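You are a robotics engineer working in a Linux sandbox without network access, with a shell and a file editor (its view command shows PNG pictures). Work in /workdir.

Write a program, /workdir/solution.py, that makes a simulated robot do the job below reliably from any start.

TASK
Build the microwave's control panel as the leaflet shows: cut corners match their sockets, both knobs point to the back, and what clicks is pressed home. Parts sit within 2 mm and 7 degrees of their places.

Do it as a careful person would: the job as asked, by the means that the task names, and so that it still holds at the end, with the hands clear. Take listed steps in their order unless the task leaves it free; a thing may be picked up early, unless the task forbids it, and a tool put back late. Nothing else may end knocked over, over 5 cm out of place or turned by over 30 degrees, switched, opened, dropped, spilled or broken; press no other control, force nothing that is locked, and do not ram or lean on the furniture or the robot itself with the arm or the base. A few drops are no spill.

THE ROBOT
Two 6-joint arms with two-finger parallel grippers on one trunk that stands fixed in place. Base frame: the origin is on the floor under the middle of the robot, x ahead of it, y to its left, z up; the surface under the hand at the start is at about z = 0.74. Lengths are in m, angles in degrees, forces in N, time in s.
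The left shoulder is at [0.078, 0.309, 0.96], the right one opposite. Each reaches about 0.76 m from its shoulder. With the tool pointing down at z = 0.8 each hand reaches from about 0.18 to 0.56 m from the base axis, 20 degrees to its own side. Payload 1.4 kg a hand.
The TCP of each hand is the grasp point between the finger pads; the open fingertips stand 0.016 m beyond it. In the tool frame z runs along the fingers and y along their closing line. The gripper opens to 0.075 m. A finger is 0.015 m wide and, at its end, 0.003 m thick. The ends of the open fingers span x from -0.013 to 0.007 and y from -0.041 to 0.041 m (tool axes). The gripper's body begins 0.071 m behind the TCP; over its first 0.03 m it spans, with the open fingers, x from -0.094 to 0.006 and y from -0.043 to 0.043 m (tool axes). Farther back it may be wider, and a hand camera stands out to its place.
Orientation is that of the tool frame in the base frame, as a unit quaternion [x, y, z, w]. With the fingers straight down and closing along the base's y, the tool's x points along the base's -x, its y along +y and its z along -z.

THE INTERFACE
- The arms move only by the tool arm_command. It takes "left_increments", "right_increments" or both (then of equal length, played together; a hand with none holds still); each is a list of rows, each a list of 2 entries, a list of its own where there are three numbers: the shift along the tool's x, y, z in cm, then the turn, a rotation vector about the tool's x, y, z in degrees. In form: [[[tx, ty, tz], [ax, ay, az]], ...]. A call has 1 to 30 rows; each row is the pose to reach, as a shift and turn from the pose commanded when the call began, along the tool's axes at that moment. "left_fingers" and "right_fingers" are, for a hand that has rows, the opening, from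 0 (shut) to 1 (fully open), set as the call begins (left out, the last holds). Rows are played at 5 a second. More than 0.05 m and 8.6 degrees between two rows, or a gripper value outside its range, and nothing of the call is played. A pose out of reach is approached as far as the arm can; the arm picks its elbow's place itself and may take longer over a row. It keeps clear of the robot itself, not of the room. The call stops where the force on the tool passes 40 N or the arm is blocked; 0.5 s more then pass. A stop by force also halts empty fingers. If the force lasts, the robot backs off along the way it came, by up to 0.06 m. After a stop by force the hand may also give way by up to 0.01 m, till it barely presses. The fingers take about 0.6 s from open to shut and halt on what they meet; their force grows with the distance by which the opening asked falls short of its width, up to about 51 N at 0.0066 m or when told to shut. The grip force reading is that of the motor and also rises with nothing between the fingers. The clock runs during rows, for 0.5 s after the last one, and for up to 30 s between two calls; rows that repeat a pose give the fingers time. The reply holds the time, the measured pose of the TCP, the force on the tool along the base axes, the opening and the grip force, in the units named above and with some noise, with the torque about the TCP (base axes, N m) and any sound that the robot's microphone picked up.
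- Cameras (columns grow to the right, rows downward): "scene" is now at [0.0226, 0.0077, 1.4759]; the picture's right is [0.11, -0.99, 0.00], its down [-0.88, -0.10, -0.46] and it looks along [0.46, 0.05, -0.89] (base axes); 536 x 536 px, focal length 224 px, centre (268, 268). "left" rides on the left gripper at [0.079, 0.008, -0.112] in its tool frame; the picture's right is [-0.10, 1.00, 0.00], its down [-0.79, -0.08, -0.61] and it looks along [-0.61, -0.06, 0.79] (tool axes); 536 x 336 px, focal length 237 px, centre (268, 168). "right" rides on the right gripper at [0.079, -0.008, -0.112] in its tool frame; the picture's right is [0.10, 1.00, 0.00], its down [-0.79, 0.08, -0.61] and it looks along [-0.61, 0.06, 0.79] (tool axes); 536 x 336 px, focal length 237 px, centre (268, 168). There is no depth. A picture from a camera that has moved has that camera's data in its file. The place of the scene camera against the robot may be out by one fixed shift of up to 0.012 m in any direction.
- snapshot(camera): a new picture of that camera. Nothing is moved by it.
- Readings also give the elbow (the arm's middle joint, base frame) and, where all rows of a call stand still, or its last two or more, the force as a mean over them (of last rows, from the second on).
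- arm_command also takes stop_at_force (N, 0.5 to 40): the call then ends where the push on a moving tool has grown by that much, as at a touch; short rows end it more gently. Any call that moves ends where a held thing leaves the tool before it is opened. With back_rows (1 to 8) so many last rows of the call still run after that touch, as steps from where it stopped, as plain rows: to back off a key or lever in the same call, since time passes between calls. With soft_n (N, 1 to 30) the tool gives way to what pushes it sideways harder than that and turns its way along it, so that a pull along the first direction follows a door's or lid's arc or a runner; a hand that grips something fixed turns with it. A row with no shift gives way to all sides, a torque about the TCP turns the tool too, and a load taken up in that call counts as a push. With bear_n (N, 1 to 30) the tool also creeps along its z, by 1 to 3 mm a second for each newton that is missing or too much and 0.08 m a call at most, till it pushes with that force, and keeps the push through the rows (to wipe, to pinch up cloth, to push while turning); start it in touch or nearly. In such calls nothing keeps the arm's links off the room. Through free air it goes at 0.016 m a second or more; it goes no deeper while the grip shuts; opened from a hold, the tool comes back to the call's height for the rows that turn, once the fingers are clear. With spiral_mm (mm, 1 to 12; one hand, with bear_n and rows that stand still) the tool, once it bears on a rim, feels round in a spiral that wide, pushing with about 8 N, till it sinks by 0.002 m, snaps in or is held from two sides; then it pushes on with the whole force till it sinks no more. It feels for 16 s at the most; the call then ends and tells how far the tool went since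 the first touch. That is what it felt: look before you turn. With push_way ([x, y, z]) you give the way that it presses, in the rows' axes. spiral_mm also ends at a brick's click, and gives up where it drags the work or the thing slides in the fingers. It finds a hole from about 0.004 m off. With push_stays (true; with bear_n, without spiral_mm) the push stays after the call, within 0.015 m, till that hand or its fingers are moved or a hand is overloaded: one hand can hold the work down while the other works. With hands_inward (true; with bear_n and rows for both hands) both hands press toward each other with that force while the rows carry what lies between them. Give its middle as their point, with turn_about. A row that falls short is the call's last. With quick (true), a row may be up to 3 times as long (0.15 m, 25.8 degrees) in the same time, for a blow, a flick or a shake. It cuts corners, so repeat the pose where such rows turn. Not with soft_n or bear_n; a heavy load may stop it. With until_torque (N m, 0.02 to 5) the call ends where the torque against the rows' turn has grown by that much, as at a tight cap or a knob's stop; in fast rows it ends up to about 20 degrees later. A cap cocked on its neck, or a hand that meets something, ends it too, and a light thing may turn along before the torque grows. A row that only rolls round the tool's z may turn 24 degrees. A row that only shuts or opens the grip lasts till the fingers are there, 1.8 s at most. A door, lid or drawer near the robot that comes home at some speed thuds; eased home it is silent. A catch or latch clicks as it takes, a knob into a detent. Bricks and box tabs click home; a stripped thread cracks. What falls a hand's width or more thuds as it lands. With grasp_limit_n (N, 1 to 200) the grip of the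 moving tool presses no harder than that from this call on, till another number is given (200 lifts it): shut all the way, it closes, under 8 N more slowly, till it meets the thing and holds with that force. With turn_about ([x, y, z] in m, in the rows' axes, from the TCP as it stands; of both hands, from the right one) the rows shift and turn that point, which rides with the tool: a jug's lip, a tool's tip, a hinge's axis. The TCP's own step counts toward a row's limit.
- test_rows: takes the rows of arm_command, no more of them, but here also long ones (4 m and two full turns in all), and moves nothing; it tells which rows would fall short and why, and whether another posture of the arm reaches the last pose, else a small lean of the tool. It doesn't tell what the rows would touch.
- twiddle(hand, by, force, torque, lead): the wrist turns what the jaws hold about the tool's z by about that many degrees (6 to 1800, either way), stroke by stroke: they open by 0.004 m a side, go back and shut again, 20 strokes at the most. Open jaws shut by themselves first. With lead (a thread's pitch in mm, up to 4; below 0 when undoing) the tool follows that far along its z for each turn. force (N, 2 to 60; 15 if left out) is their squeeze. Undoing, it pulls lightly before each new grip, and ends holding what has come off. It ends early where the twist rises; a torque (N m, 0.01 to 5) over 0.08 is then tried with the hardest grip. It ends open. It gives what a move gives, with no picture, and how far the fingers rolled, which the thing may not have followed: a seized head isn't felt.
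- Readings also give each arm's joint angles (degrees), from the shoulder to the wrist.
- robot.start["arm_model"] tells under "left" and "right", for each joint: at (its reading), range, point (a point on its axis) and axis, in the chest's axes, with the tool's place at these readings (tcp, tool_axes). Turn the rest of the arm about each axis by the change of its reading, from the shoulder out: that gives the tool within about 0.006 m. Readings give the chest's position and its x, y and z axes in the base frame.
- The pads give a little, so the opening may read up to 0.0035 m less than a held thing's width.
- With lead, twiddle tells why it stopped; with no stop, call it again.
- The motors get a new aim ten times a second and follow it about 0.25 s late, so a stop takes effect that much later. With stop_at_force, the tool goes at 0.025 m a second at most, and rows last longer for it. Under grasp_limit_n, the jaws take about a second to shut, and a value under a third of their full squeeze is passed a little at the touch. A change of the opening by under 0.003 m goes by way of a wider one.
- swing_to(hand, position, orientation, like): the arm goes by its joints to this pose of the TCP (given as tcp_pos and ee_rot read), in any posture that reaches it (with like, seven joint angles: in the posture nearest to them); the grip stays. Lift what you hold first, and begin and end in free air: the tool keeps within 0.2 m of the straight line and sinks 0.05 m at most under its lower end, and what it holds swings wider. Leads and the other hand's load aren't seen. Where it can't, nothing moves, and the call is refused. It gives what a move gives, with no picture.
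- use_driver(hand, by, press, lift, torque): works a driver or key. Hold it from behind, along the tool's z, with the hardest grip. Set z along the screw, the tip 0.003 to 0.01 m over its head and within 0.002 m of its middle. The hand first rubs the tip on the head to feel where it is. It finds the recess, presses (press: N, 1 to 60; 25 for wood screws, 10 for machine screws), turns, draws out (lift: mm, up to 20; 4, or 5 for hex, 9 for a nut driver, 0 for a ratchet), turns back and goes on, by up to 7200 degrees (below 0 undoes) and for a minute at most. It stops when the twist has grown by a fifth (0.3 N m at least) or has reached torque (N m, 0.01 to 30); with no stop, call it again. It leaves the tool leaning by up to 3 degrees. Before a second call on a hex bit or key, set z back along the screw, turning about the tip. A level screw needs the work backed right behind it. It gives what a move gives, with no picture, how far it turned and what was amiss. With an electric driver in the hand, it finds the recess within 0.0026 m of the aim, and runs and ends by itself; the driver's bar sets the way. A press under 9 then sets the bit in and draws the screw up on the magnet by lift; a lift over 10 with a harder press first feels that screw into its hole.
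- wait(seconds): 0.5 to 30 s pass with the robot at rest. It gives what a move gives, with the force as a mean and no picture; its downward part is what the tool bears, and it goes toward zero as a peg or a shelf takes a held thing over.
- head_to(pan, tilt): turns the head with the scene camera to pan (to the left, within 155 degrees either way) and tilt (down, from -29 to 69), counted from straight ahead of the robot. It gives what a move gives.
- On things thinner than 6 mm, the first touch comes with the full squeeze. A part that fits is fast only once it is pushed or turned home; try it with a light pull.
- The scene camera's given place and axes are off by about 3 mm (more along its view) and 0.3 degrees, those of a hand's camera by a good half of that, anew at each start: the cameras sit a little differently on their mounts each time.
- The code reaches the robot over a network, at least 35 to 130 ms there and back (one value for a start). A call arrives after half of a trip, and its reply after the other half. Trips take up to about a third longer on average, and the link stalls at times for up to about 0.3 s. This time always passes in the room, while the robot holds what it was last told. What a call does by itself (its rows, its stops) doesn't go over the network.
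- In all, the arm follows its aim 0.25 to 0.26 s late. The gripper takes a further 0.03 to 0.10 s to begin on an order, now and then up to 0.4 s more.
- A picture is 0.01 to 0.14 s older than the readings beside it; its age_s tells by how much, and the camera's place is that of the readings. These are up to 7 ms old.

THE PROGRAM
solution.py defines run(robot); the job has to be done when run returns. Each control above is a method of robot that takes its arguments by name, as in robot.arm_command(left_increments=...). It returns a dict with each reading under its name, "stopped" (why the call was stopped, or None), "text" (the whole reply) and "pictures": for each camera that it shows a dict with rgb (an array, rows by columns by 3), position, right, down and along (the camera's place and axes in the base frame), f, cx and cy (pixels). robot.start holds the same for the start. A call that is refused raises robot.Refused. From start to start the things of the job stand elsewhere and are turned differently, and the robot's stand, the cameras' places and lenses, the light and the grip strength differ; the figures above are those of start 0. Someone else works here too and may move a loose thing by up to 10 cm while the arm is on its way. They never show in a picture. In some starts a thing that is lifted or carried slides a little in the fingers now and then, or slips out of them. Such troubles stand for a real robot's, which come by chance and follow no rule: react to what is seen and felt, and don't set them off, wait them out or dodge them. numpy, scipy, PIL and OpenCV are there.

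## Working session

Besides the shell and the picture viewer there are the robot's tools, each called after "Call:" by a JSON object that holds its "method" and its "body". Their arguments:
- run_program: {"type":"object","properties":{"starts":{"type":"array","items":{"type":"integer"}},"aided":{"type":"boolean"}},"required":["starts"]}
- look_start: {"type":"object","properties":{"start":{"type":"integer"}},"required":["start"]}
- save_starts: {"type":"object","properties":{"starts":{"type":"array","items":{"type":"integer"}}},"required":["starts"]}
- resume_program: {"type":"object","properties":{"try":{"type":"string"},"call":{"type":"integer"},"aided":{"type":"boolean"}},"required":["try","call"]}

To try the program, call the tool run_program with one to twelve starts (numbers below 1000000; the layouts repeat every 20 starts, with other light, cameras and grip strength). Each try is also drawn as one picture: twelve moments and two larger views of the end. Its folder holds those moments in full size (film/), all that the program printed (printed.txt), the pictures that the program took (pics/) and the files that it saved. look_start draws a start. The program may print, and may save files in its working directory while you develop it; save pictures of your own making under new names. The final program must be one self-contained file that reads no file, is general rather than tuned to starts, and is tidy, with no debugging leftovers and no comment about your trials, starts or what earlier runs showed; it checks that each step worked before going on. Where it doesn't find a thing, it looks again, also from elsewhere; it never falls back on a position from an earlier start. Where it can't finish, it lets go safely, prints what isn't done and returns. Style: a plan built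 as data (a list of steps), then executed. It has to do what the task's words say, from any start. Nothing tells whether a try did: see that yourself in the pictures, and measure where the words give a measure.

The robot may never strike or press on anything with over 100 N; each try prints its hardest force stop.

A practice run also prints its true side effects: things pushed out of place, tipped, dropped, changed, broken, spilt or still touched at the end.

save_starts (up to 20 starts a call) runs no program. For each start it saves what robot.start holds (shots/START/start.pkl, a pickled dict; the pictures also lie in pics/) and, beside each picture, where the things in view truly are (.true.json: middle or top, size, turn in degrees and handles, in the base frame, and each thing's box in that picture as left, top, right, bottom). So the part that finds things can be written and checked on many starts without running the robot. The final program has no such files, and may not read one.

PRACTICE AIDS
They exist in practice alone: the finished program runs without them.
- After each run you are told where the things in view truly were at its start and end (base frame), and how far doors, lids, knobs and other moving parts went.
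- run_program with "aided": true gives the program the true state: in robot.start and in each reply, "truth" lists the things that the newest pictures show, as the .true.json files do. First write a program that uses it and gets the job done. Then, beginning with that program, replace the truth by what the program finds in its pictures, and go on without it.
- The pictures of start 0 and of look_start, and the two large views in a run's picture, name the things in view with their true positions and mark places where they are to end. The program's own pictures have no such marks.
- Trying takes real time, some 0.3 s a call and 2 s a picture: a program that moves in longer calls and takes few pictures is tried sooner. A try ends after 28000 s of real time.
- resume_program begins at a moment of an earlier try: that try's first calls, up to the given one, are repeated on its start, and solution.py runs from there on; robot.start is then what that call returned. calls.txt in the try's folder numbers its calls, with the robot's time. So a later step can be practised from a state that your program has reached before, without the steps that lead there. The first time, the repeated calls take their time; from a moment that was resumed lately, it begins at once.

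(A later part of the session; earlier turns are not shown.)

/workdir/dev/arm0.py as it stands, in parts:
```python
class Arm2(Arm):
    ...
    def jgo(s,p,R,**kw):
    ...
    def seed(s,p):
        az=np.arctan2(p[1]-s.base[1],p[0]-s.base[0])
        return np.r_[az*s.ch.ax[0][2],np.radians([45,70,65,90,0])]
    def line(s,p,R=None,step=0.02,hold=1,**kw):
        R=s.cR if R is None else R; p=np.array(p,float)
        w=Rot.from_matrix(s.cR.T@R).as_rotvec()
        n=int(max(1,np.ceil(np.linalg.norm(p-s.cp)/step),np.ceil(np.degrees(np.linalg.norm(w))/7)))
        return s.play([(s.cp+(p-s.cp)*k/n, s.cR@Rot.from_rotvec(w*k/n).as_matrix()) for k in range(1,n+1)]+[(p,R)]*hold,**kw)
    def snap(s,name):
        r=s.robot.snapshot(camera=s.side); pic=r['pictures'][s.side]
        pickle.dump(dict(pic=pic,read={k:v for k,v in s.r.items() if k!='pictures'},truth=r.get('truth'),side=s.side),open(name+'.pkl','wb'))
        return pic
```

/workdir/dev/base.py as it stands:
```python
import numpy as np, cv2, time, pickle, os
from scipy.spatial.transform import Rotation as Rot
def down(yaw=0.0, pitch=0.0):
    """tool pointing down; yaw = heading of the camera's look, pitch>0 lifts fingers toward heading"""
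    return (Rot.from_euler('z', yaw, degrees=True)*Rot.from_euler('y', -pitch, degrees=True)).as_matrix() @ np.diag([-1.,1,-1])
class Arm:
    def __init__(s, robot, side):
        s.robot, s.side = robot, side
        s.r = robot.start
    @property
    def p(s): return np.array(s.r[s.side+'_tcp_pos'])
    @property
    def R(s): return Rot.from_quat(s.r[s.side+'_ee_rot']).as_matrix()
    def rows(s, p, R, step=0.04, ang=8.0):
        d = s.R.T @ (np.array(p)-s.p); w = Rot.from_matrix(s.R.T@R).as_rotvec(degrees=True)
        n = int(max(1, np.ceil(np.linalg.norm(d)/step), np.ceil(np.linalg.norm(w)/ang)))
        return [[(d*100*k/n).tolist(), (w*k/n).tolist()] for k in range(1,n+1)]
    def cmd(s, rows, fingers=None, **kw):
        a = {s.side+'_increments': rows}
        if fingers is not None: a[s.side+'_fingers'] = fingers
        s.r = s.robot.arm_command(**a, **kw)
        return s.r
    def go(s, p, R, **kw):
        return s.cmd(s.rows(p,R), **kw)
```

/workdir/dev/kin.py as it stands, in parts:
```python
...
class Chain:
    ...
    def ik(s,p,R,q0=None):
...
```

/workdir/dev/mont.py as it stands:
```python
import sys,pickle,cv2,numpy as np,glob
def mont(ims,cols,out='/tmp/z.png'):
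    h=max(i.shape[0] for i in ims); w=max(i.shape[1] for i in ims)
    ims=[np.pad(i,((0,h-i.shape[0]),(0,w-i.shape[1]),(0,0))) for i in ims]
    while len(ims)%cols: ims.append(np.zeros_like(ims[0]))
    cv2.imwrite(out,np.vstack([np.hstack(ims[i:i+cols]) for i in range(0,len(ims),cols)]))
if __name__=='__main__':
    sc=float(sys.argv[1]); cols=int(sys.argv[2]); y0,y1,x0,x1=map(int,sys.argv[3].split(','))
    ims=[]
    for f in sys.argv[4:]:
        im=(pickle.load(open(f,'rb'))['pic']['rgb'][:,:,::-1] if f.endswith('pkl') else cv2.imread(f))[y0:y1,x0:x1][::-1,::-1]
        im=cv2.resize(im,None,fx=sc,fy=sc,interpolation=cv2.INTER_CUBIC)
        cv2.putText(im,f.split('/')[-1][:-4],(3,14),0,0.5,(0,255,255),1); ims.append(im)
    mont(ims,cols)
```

View /tmp/z.png

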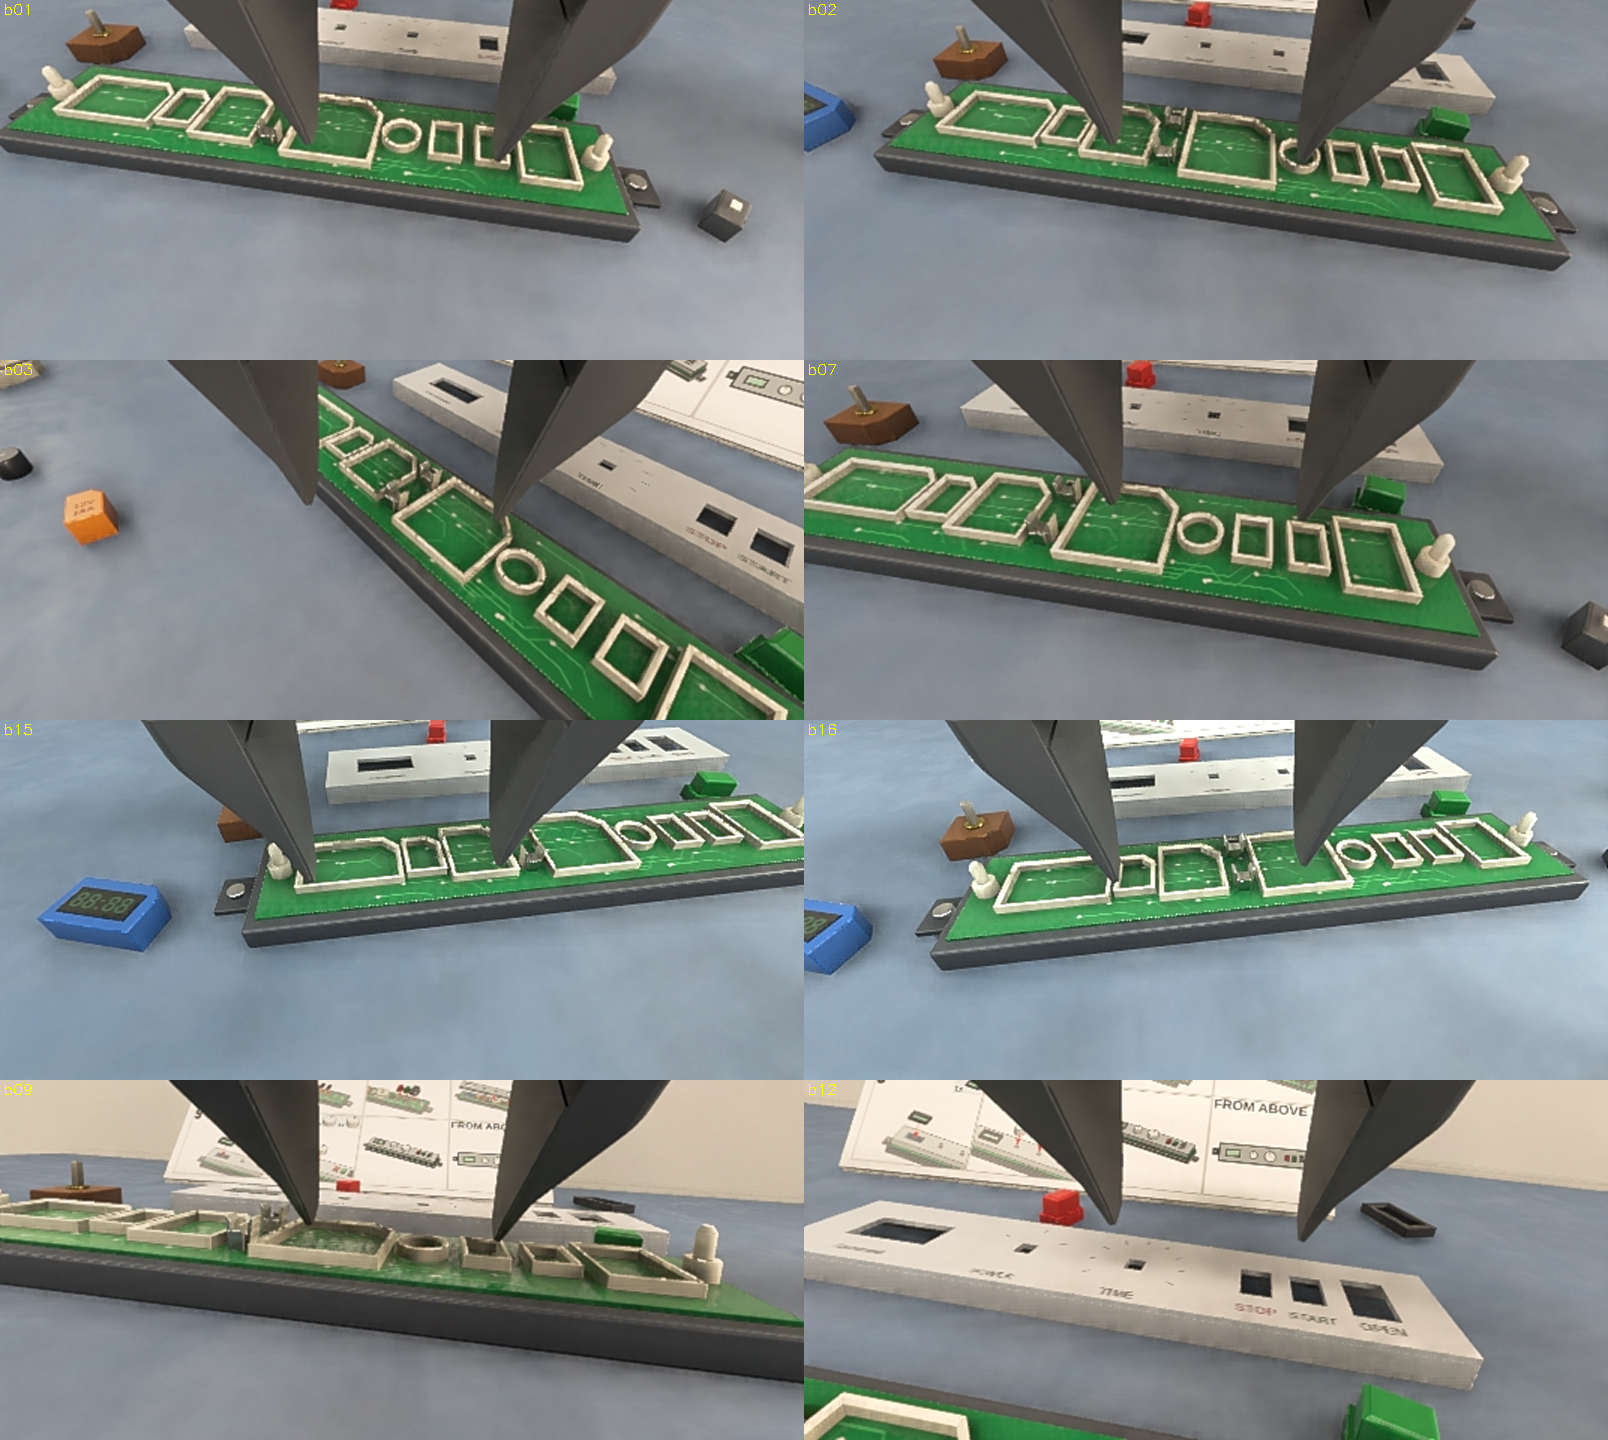

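```bash
cd /workdir; cat > dev/e1.py <<'EOF'
def run(robot):
    T=list(robot.start['truth'])
    arms={s:Arm2(robot,s) for s in ('left','right')}
    for side,sg in (('right',-1),('left',1)):
        a=arms[side]
        for i,t in enumerate(T):
            c=np.array(t['centre'])
            if (c[1]>0.05)!=(sg>0) or t['name'] in('grooved block',): continue
            az=np.degrees(np.arctan2(*(c-a.base)[1::-1]))
            n=0
            for dy,pts,z,back in ((0,(-15,-5,0,10,20,30,40,50),0.795,0.02),(60,(0,10,20,30,40,50),0.795,0.0),(-60,(0,10,20,30,40,50),0.795,0.0),(0,(40,50,60),0.79,0.0)):
                for pt in pts:
                    R=down(az+dy,pt)
                    h=np.array([np.cos(np.radians(az+dy)),np.sin(np.radians(az+dy)),0])
                    p=np.r_[c[:2],z]+h*back
                    if a.ch.ik(p,R,a.seed(p))[1]>4:
                        if a.cp[2]<0.85 and np.linalg.norm(a.cp-p)>0.05: a.line(a.cp+[0,0,0.03]-0.03*a.cR[:,2],hold=0)
                        a.jgo(p,R); a.snap(t['name'].replace(' ','_')+f'{i}_{n}'); break
                n+=1
        a.line(a.cp+[0,0,0.03]-0.03*a.cR[:,2],hold=0)
        a.jgo([0.3,sg*0.45,0.95],down(0,10))
EOF
cat dev/base.py dev/kin.py dev/arm0.py dev/e1.py > solution.py
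```

```text
(no output)
```

Call:
{"method": "run_program", "body": {"starts": [13,2], "aided": true}}

```text
start 13: the program ran to its end; ended at 198 s after 132 calls; force stops 0; side effects: none; picture: runs/006_start13/film.png
truly, at the start (base frame, m): power selector middle [0.384, 0.114, 0.758], turned 130.0 degrees; clockwork timer middle [0.385, 0.225, 0.758], turned -128.0 degrees; stop keycap middle [0.28, -0.016, 0.751], turned 110.0 degrees; start keycap middle [0.558, -0.123, 0.751], turned -144.0 degrees; door plunger middle [0.552, -0.222, 0.756], turned 9.0 degrees; display module middle [0.541, 0.385, 0.749], turned -133.0 degrees; relay middle [0.492, 0.499, 0.748], turned -80.0 degrees; buzzer middle [0.223, 0.34, 0.747], turned 138.0 degrees; line fuse middle [0.533, 0.315, 0.755], turned -70.0 degrees; microswitch middle [0.43, -0.278, 0.748], turned 10.0 degrees; microswitch middle [0.276, -0.228, 0.748], turned 146.0 degrees; fascia middle [0.599, 0.072, 0.748], turned -94.0 degrees; display bezel middle [0.496, -0.399, 0.746], turned -93.0 degrees; small knob middle [0.475, -0.3, 0.749], turned -150.0 degrees; large knob middle [0.565, -0.343, 0.749], turned 85.0 degrees; grooved block middle [0.533, 0.315, 0.747], turned -70.0 degrees
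truly, at the end (base frame, m): power selector middle [0.384, 0.114, 0.758], turned 130.0 degrees; clockwork timer middle [0.385, 0.225, 0.758], turned -128.0 degrees; stop keycap middle [0.28, -0.016, 0.751], turned 110.0 degrees; start keycap middle [0.558, -0.123, 0.751], turned -144.0 degrees; door plunger middle [0.552, -0.222, 0.756], turned 9.0 degrees; display module middle [0.541, 0.385, 0.749], turned -133.0 degrees; relay middle [0.492, 0.499, 0.748], turned -80.0 degrees; buzzer middle [0.223, 0.34, 0.747], turned 138.0 degrees; microswitch middle [0.43, -0.278, 0.748], turned 10.0 degrees; microswitch middle [0.276, -0.228, 0.748], turned 146.0 degrees; fascia middle [0.587, 0.084, 0.748], turned -92.0 degrees; display bezel middle [0.496, -0.399, 0.746], turned -93.0 degrees; small knob middle [0.475, -0.3, 0.749], turned -150.0 degrees; large knob middle [0.565, -0.343, 0.749], turned 85.0 degrees; grooved block middle [0.533, 0.315, 0.747], turned -70.0 degrees
STOP None ['right hand out of reach, approached as far as the arm can: row 6 (row 6: the arm would meet the other arm; short by 0.032 m and 7.0 degrees)']
STOP None ['right hand out of reach, approached as far as the arm can: row 1 (row 1: the arm would meet the other arm; short by 0.008 m and 6.0 degrees)']
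STOP None ['right hand out of reach, approached as far as the arm can: row 1 (row 1: the arm would meet the other arm; short by 0.019 m and 7.0 degrees)']
STOP None ['right hand out of reach, approached as far as the arm can: row 1 (row 1: the arm would meet the other arm; short by 0.026 m and 7.0 degrees)']
STOP None ["right hand out of reach, approached as far as the arm can: row 9 (row 9: the arm can't take that pose from this posture; short by 0.001 m and 3.0 degrees)"]
STOP None ["right hand out of reach, approached as far as the arm can: row 7 (row 7: the arm can't take that pose from this posture; short by 0.002 m and 4.0 degrees)"]
STOP None ["left hand out of reach, approached as far as the arm can: row 9 (row 9: the arm would meet the robot's body; short by 0.001 m and 3.0 degrees)"]
STOP None ["left hand out of reach, approached as far as the arm can: row 1 (row 1: the arm would meet the robot's body; short by 0.004 m and 7.0 degrees)"]

start 2: the program ran to its end; ended at 215 s after 132 calls; force stops 0; side effects: none; picture: runs/006_start2/film.png
truly, at the start (base frame, m): power selector middle [0.297, 0.167, 0.758], turned 12.0 degrees; clockwork timer middle [0.411, 0.229, 0.758], turned 58.0 degrees; stop keycap middle [0.377, -0.269, 0.751], turned -53.0 degrees; start keycap middle [0.415, 0.025, 0.751], turned 166.0 degrees; door plunger middle [0.37, -0.063, 0.756], turned 32.0 degrees; display module middle [0.402, 0.104, 0.749], turned -37.0 degrees; relay middle [0.558, 0.412, 0.748], turned 81.0 degrees; buzzer middle [0.507, 0.426, 0.747], turned 16.0 degrees; line fuse middle [0.323, 0.266, 0.755], turned -89.0 degrees; microswitch middle [0.399, 0.172, 0.748], turned -67.0 degrees; microswitch middle [0.367, -0.188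, 0.748], turned 90.0 degrees; fascia middle [0.621, 0.063, 0.748], turned 109.0 degrees; display bezel middle [0.334, -0.374, 0.746], turned -95.0 degrees; small knob middle [0.571, -0.238, 0.749], turned 119.0 degrees; large knob middle [0.421, -0.147, 0.749], turned -10.0 degrees; grooved block middle [0.323, 0.266, 0.747], turned -89.0 degrees
truly, at the end (base frame, m): power selector middle [0.297, 0.167, 0.758], turned 12.0 degrees; clockwork timer middle [0.415, 0.235, 0.758], turned 59.0 degrees; stop keycap middle [0.377, -0.269, 0.751], turned -53.0 degrees; start keycap middle [0.415, 0.025, 0.751], turned 166.0 degrees; door plunger middle [0.37, -0.063, 0.756], turned 32.0 degrees; display module middle [0.402, 0.104, 0.749], turned -37.0 degrees; relay middle [0.558, 0.412, 0.748], turned 81.0 degrees; buzzer middle [0.507, 0.426, 0.747], turned 16.0 degrees; microswitch middle [0.399, 0.172, 0.748], turned -67.0 degrees; microswitch middle [0.367, -0.188, 0.748], turned 90.0 degrees; fascia middle [0.621, 0.063, 0.748], turned 109.0 degrees; display bezel middle [0.334, -0.374, 0.746], turned -95.0 degrees; small knob middle [0.571, -0.238, 0.749], turned 119.0 degrees; large knob middle [0.421, -0.147, 0.749], turned -10.0 degrees; grooved block middle [0.323, 0.266, 0.747], turned -89.0 degrees
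STOP None ["left hand out of reach, approached as far as the arm can: row 10 (row 10: the arm would meet the robot's body; short by 0.002 m and 4.0 degrees)"]
STOP None ["left hand out of reach, approached as far as the arm can: row 1 (row 1: the arm would meet the robot's body; short by 0.017 m and 0.0 degrees)"]
STOP None ["left hand out of reach, approached as far as the arm can: row 1 (row 1: the arm would meet the robot's body; short by 0.019 m and 0.0 degrees)"]
```

```bash
cd /workdir; ls -l --time-style=full-iso runs/006_start13/solution.py runs/006_start13/calls.txt runs/006_start2/solution.py runs/006_start2/calls.txt | cut -c30-; cat > dev/crop.py <<'EOF'
import sys,pickle,cv2,numpy as np,glob,re
from mont import mont
def proj(pic,P):
    d=np.array(P)-pic['position']; z=d@pic['along']
    return np.array([pic['cx']+pic['f']*(d@pic['right'])/z, pic['cy']+pic['f']*(d@pic['down'])/z])
ims=[]
for nm in sys.argv[3:]:
  for f in sorted(glob.glob(f'/workdir/runs/006_*/{nm}*.pkl')):
    d=pickle.load(open(f,'rb')); name=re.match(r'([a-z_]+)\d',f.split('/')[-1]).group(1).replace('_',' ')
    tcp=np.array(d['read'][d['side']+'_tcp_pos'])
    c=[t for t in d['truth'] if t['name']==name]
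    if not c: continue
    t=min(c,key=lambda t:np.linalg.norm(tcp-t['centre']))
    u,v=proj(d['pic'],t['centre']); h=int(sys.argv[1]); sc=float(sys.argv[2])
    im=cv2.getRectSubPix(d['pic']['rgb'][:,:,::-1].copy(),(2*h+1,2*h+1),(round(u),round(v)))[::-1,::-1]
    im=cv2.resize(im,None,fx=sc,fy=sc,interpolation=cv2.INTER_CUBIC)
    cv2.putText(im,f.split('start')[1][:-4] if 'keycap' not in f else f[-22:-4],(3,14),0,0.5,(0,255,255),1); ims.append(im)
mont(ims,4)
EOF
cd dev; python3 crop.py 55 3.4 clockwork power
```

```text
 1970-01-01 00:00:00.000000000 +0000 runs/006_start13/calls.txt
 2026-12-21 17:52:30.409074193 +0000 runs/006_start13/solution.py
 1970-01-01 00:00:00.000000000 +0000 runs/006_start2/calls.txt
 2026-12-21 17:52:32.779425663 +0000 runs/006_start2/solution.py
```

View /tmp/z.png

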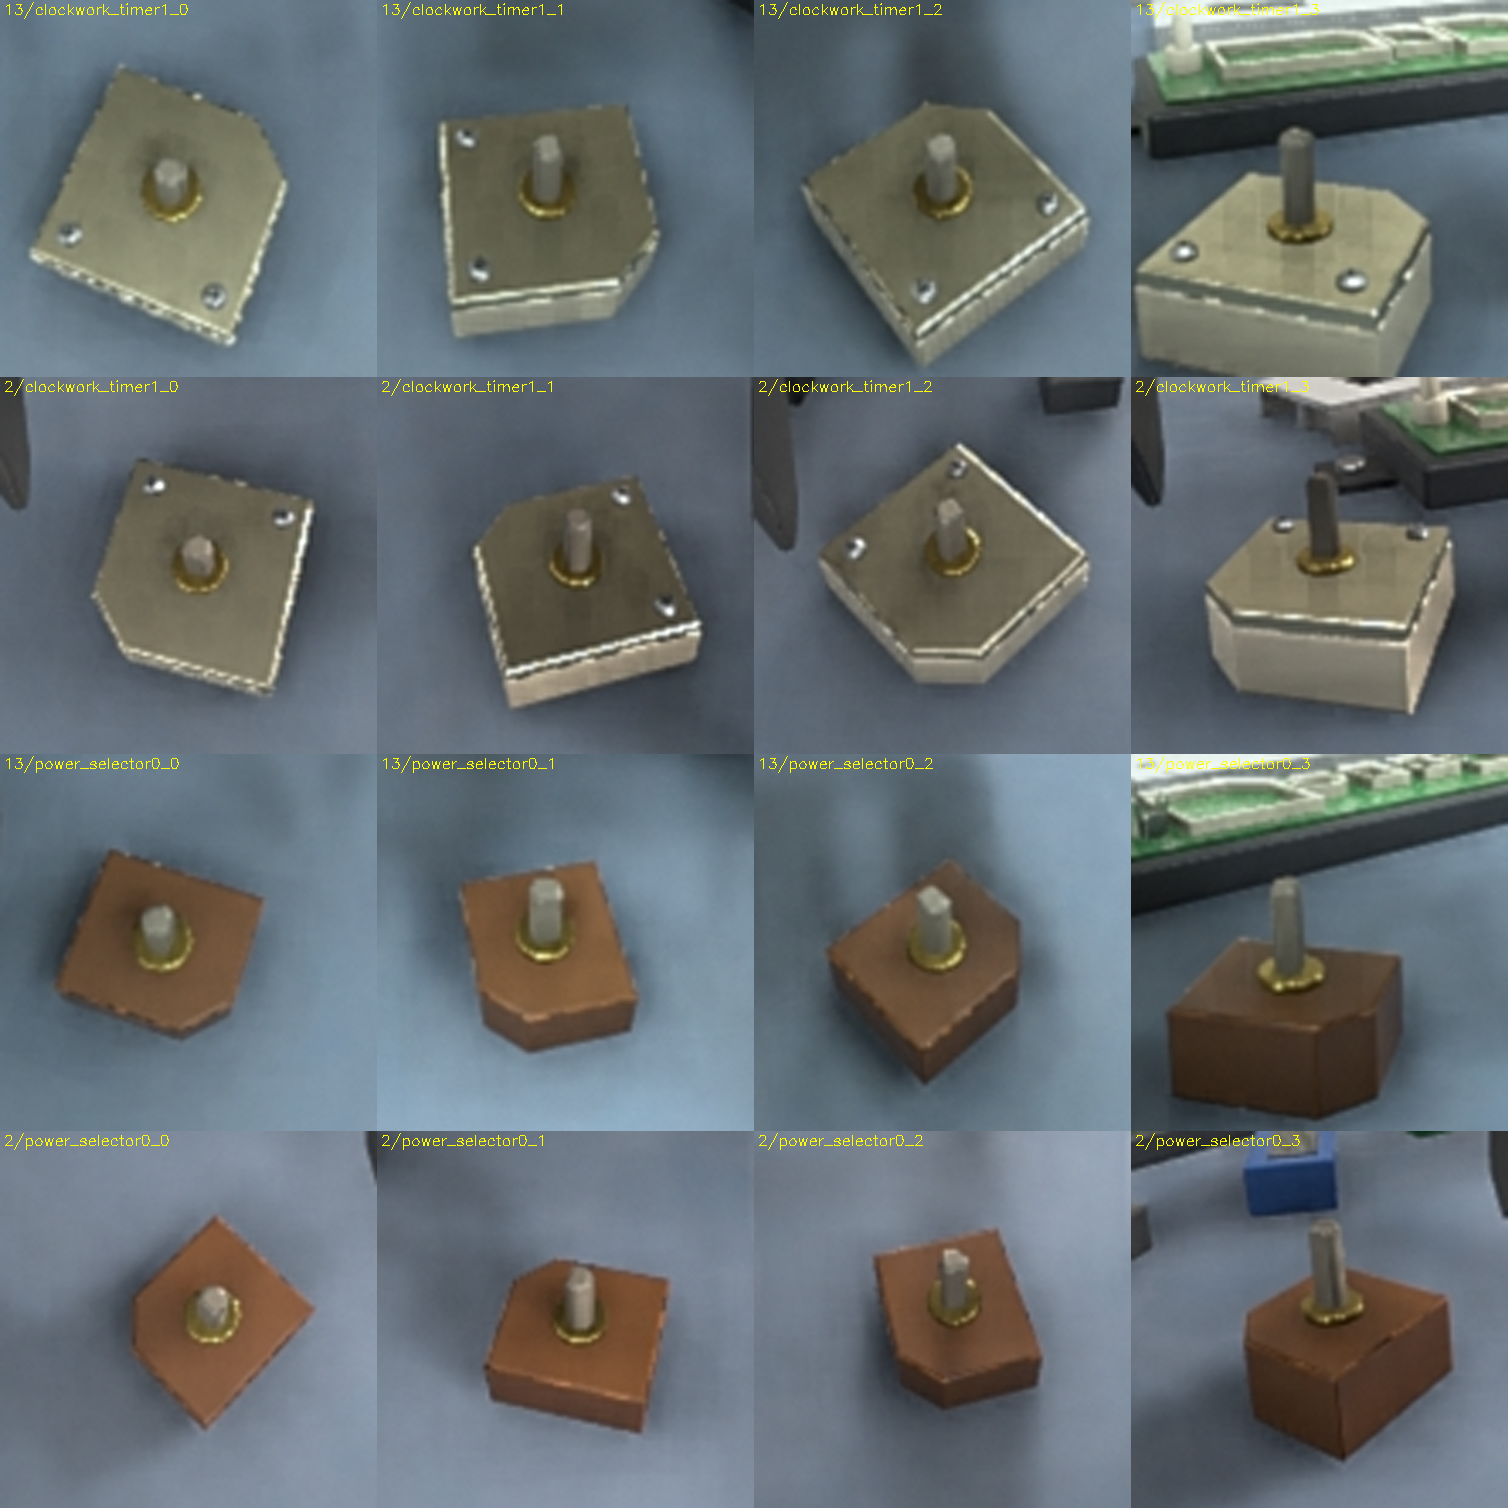

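```bash
cd /workdir/dev; sed -i 's/mont(ims,4)/mont(ims,8)/' crop.py; python3 crop.py 36 2.9 stop start door micro relay buzzer; cp /tmp/z.png /tmp/z1.png;  python3 crop.py 55 2.0 display_m display_b small large line
```

```text
(no output)
```

View /tmp/z1.png

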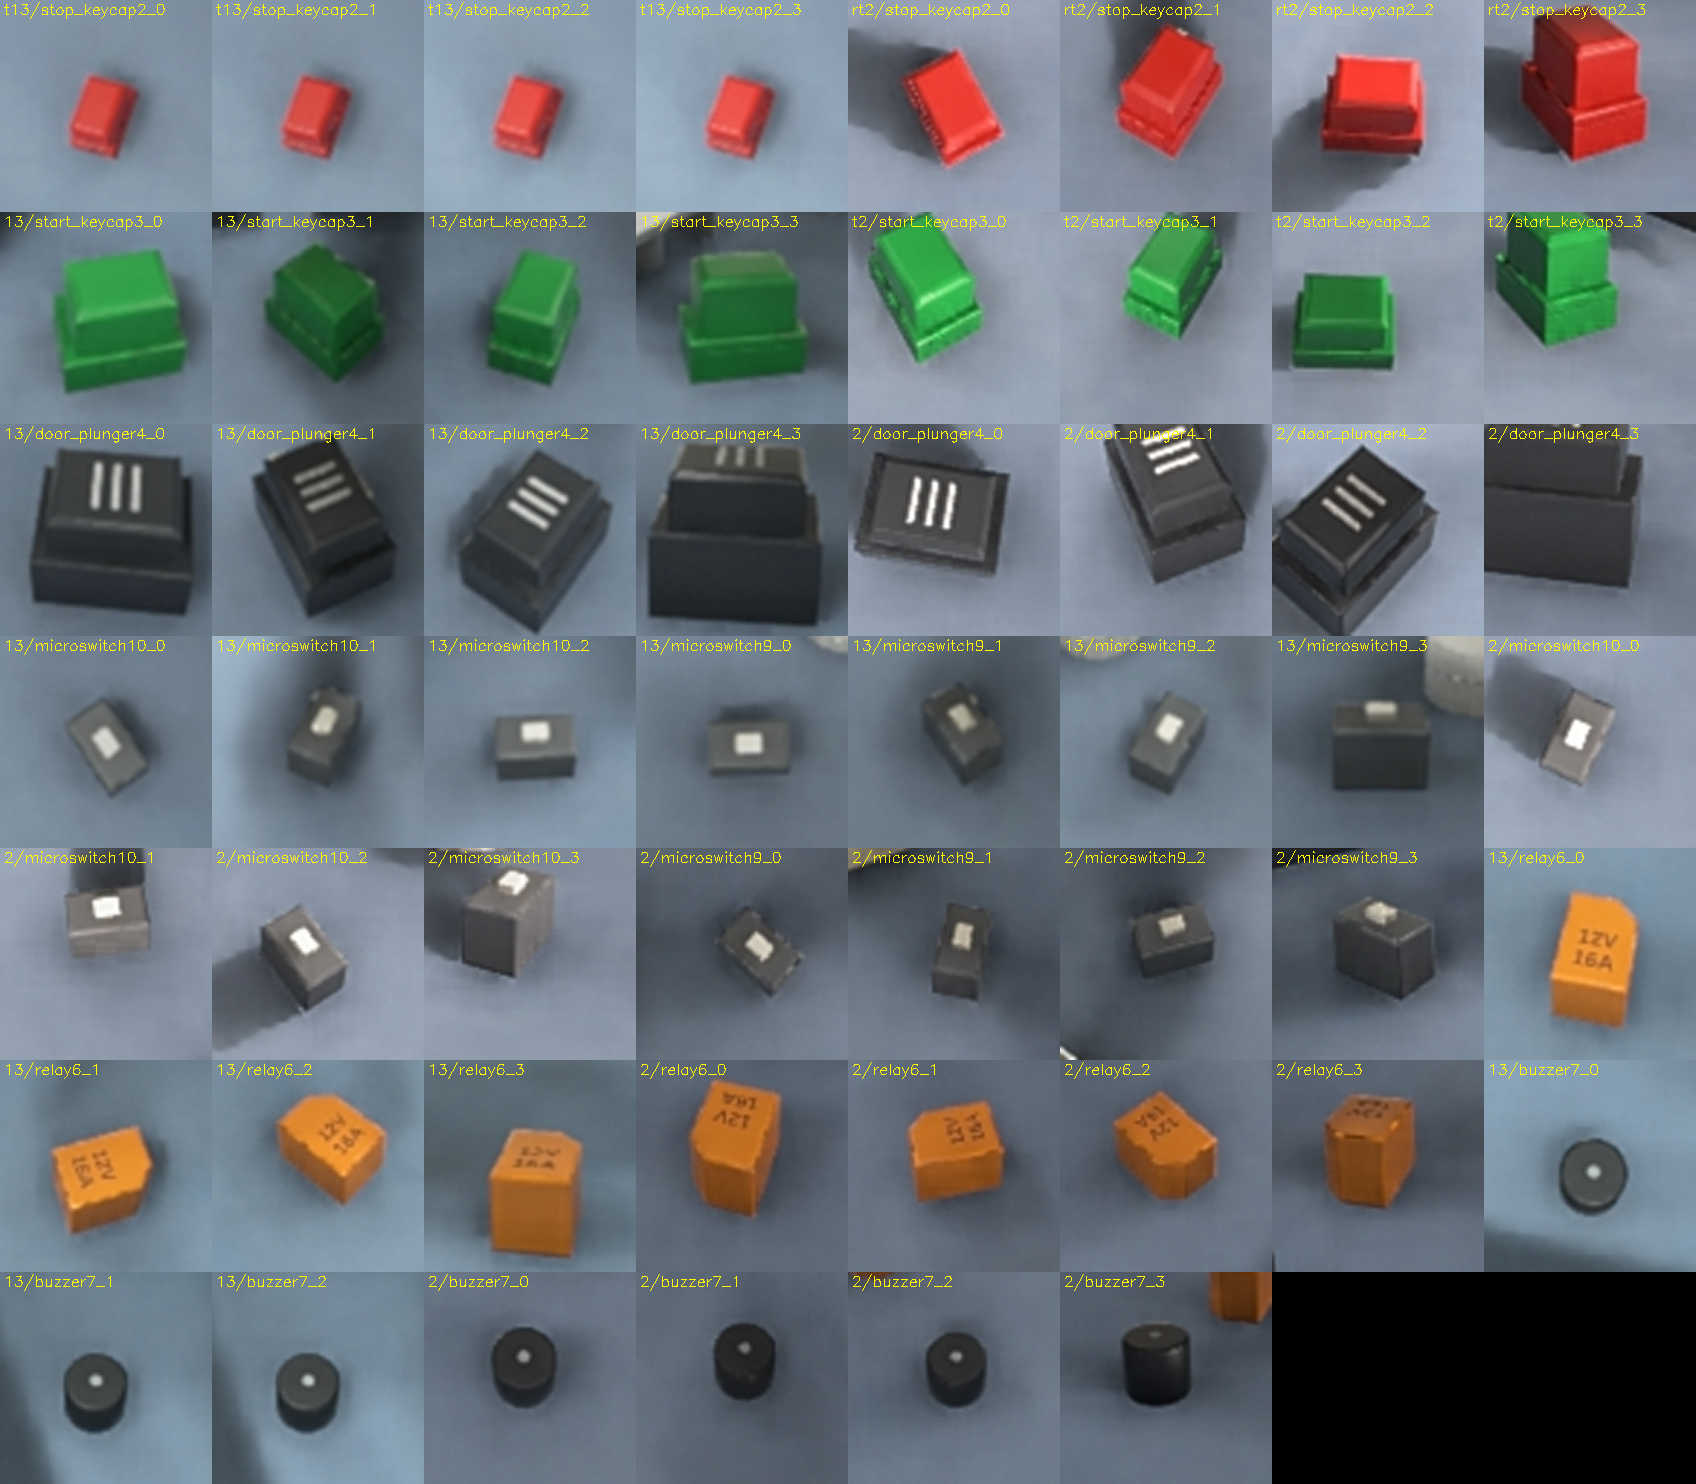

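View /tmp/z.png

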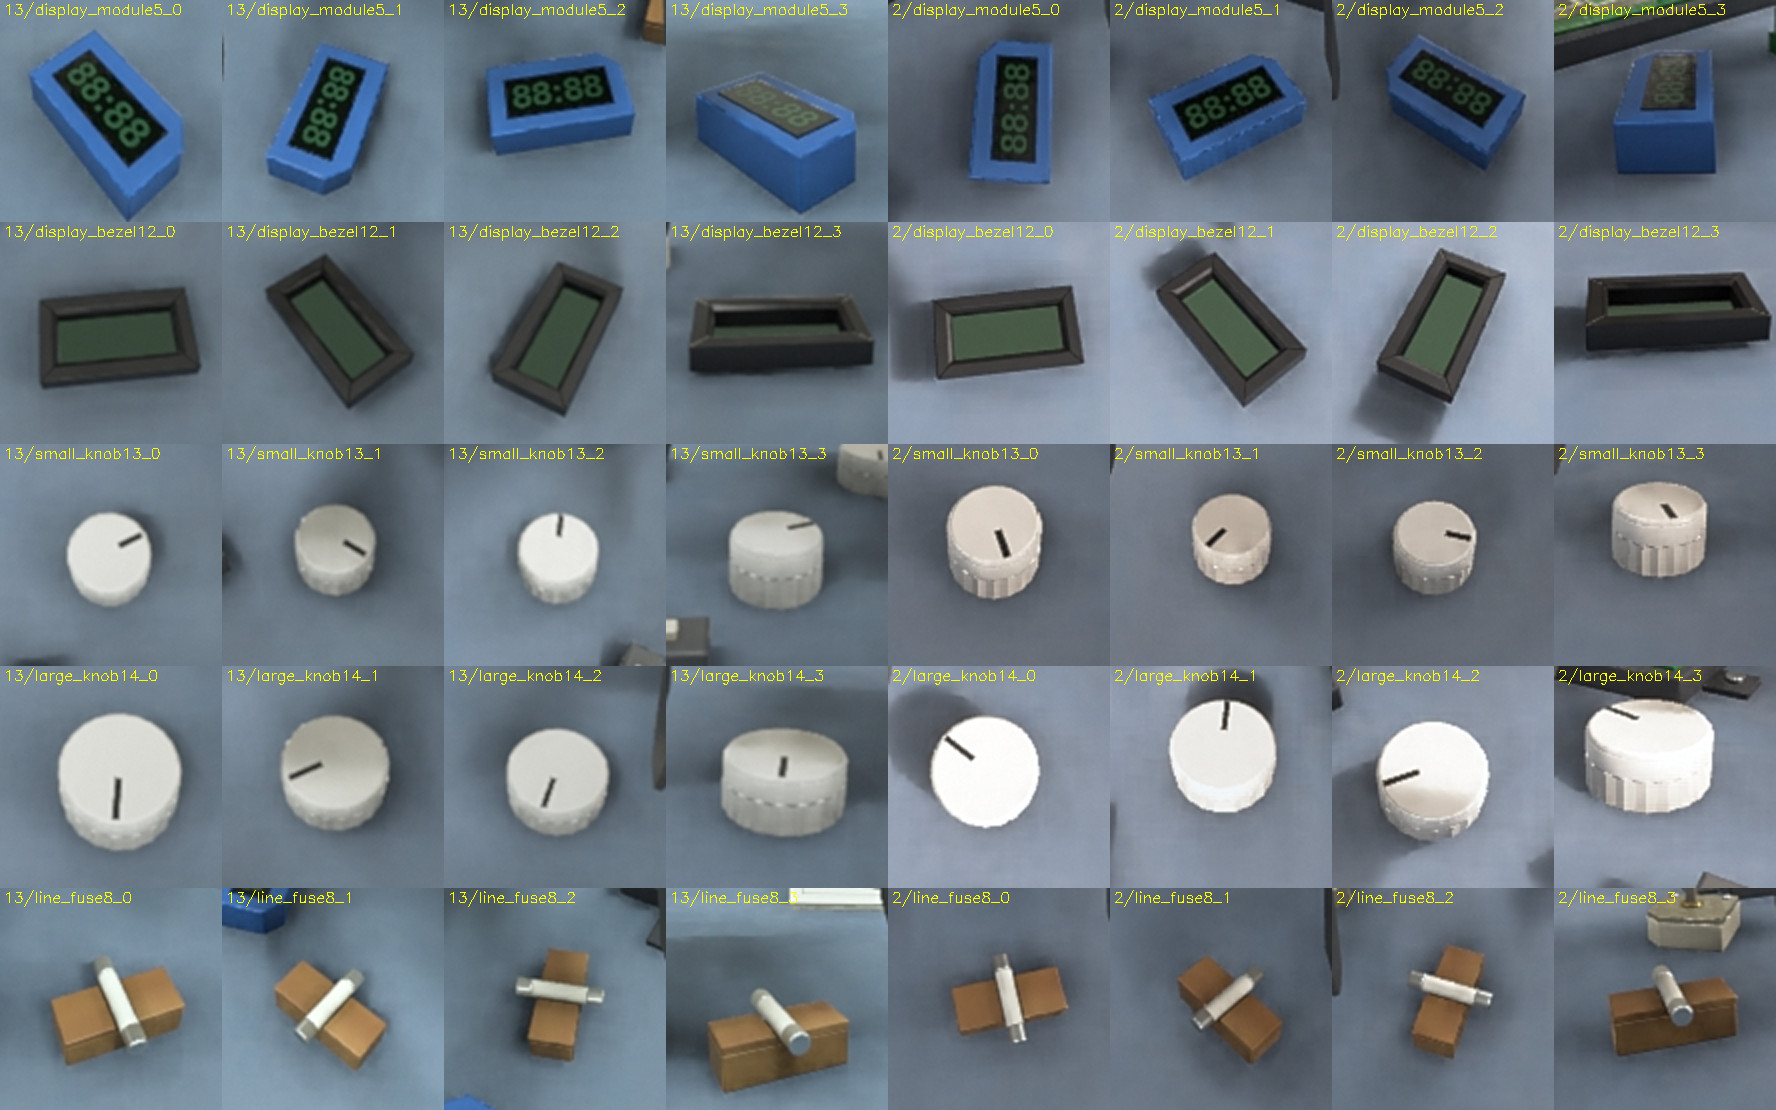

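```bash
cd /workdir
cd runs/005_start0; python3 -c "
import pickle,cv2,numpy as np
import sys; sys.path.insert(0,'../../dev')
from mont import mont
L=lambda n:pickle.load(open(n+'.pkl','rb'))['pic']['rgb'][::-1,::-1,::-1]
a=L('b02')[150:280]; b=L('b08')[170:310];c=L('b22')[170:310]
ims=[cv2.resize(i,None,fx=3.4,fy=3.4,interpolation=cv2.INTER_CUBIC) for i in (a,b,c)]
mont(ims,1)
"
```

```text
(no output)
```

View /tmp/z.png

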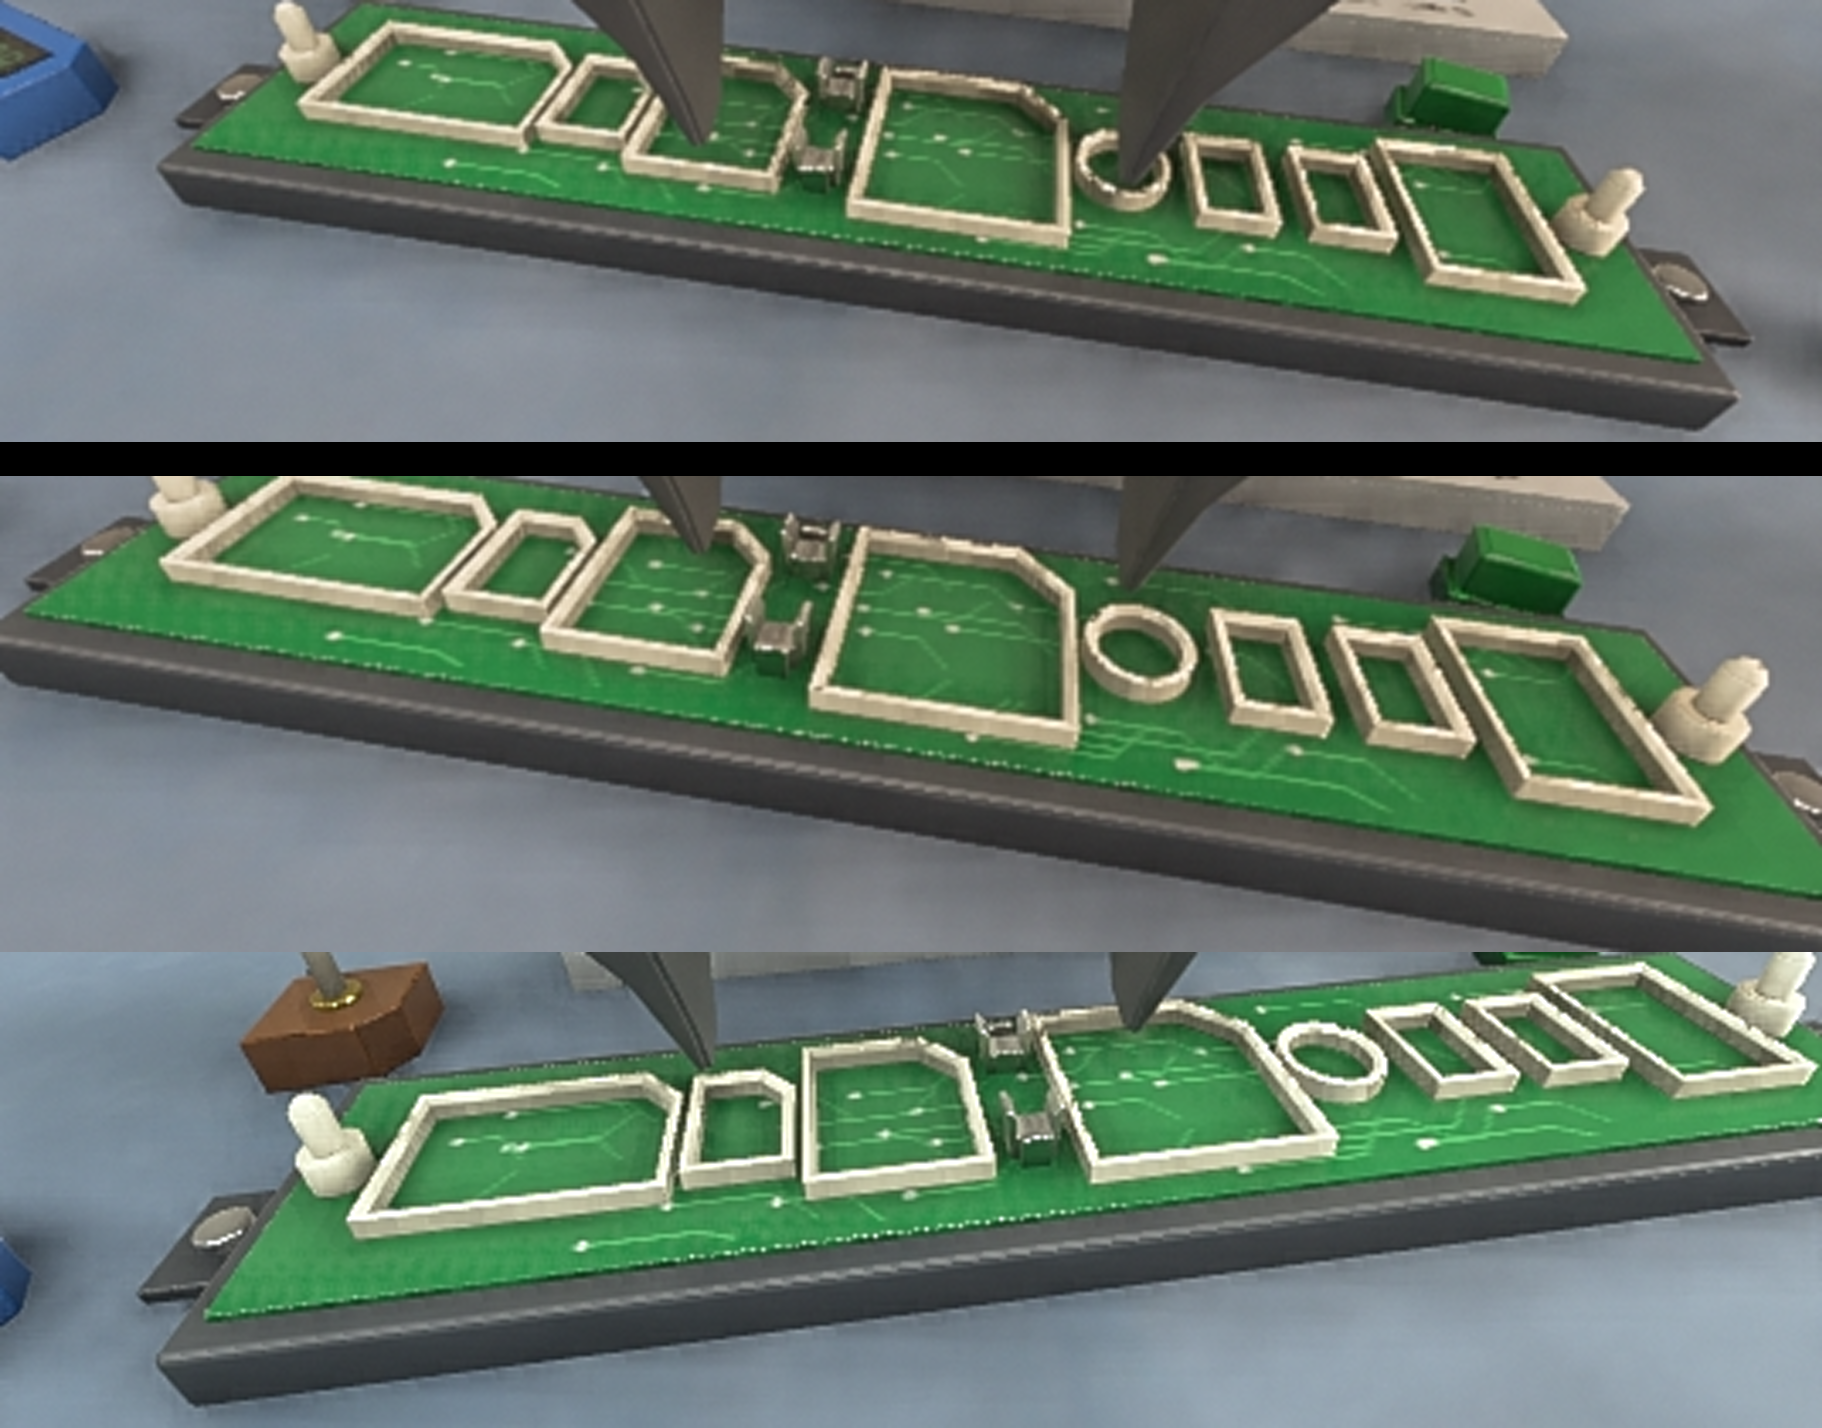

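```bash
cd /workdir/runs/005_start0; cat > /tmp/t.py <<'EOF'
import pickle,cv2,numpy as np
from scipy.optimize import least_squares
from scipy.spatial.transform import Rotation as Rot
np.set_printoptions(precision=1,suppress=True,linewidth=200)
pic=pickle.load(open('b02.pkl','rb'))['pic']
def ray(x,y,y0=150):
    u=535-((x+.5)/3.4-.5); v=335-((y+.5)/3.4-.5+y0)
    return np.array([(u+.5-268)/236.8,(v+.5-168)/236.8,1])
C=np.array([ray(*p) for p in [(193,147),(1700,360),(1562,152),(362,5)]])
Rc=np.array([pic['right'],pic['down'],pic['along']]).T
W=C@Rc.T; P=pic['position']+W*((0.755-pic['position'][2])/W[:,2:])
print(P*1000, np.linalg.norm(P-np.roll(P,1,0),axis=1)*1000)
def res(x):
    O=np.array([[-160,-x[6],0],[160,-x[6],0],[160,x[6],0],[-160,x[6],0]])
    Q=Rot.from_rotvec(x[:3]).apply(O)+x[3:6]
    return ((Q[:,:2]/Q[:,2:]-C[:,:2])*236.8).ravel()
B=np.array([[0,1,0],[-1,0,0],[0,0,1.]])
x0=np.r_[Rot.from_matrix(Rc.T@B).as_rotvec(),Rc.T@(P.mean(0)-pic['position'])*1000,30]
s=least_squares(res,x0); print(s.x,s.fun)
R=Rot.from_rotvec(s.x[:3]).as_matrix(); t=s.x[3:6]; o=-R.T@t
print('cam',o, 'tilt err',np.degrees(Rot.from_matrix(Rc@R@B.T).as_rotvec()))
def bp(x,y,z):
    d=R.T@ray(x,y); return o+d*(z-o[2])/d[2]
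for n,pts in dict(disp=[(302,122,0),(525,152,0),(298,100,4),(524,130,4),(387,22,4),(560,42,4)],relay=[(540,137,0),(537,120,4),(588,54,4)],sel=[(625,176,0),(779,192,0),(622,153,4),(779,172,4)],timer=[(848,217,0),(1068,248,0),(847,198,4),(1070,225,4),(882,68,4),(1024,83,4),(1066,120,4)],buz=[(1076,160,4),(1171,172,4)],sw1=[(1197,229,0),(1280,236,0),(1180,133,4)],sw2=[(1311,243,0),(1395,253,0),(1284,147,4)],door=[(1425,287,0),(1578,303,0),(1372,139,4),(1503,150,4)],post=[(310,68,0),(1592,240,0),(290,8,18),(1630,175,18)],clip=[(818,185,0),(843,103,0)],car=[(159,168,-2),(1738,395,-2),(183,203,-14),(1703,430,-14)]).items():
    print(n,[bp(*p)[:2].round(1).tolist() for p in pts])
EOF
python3 /tmp/t.py
```

```text
[[ 489.2  156.4  755. ]
 [ 468.2 -173.   755. ]
 [ 526.9 -178.1  755. ]
 [ 552.4  156.2  755. ]] [ 63.3 330.1  59.  335.2]
[ -0.2   2.8   1.3   1.4 -21.1 191.6  28.4] [-0.3  0.1 -0.3 -0.1  0.4  0.1  0.4 -0. ]
cam [  15.9 -134.   137.7] tilt err [ 1.4 -2.1 -2.5]
disp [[-142.4, -16.9], [-86.5, -16.7], [-143.9, -13.7], [-87.3, -13.6], [-143.2, 18.0], [-94.7, 18.6]]
relay [[-85.5, -11.5], [-86.0, -10.0], [-85.4, 15.3]]
sel [[-61.0, -19.7], [-25.7, -18.2], [-62.3, -16.5], [-26.0, -15.9]]
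timer [[-9.1, -22.5], [38.5, -22.6], [-9.6, -20.6], [38.3, -19.6], [-9.7, 24.0], [26.9, 24.9], [37.6, 13.0]]
buz [[39.8, -0.2], [61.3, -0.1]]
sw1 [[66.6, -12.5], [84.5, -11.3], [64.8, 13.4]]
sw2 [[90.8, -12.1], [108.4, -11.7], [89.0, 13.1]]
door [[111.9, -19.8], [142.3, -18.5], [111.1, 19.8], [141.8, 21.7]]
post [[-154.4, 1.2], [153.6, -0.2], [-152.4, 2.9], [152.7, 2.4]]
clip [[-17.6, -14.6], [-17.8, 13.3]]
car [[-164.7, -34.1], [164.8, -33.6], [-165.7, -34.2], [165.6, -34.3]]
```

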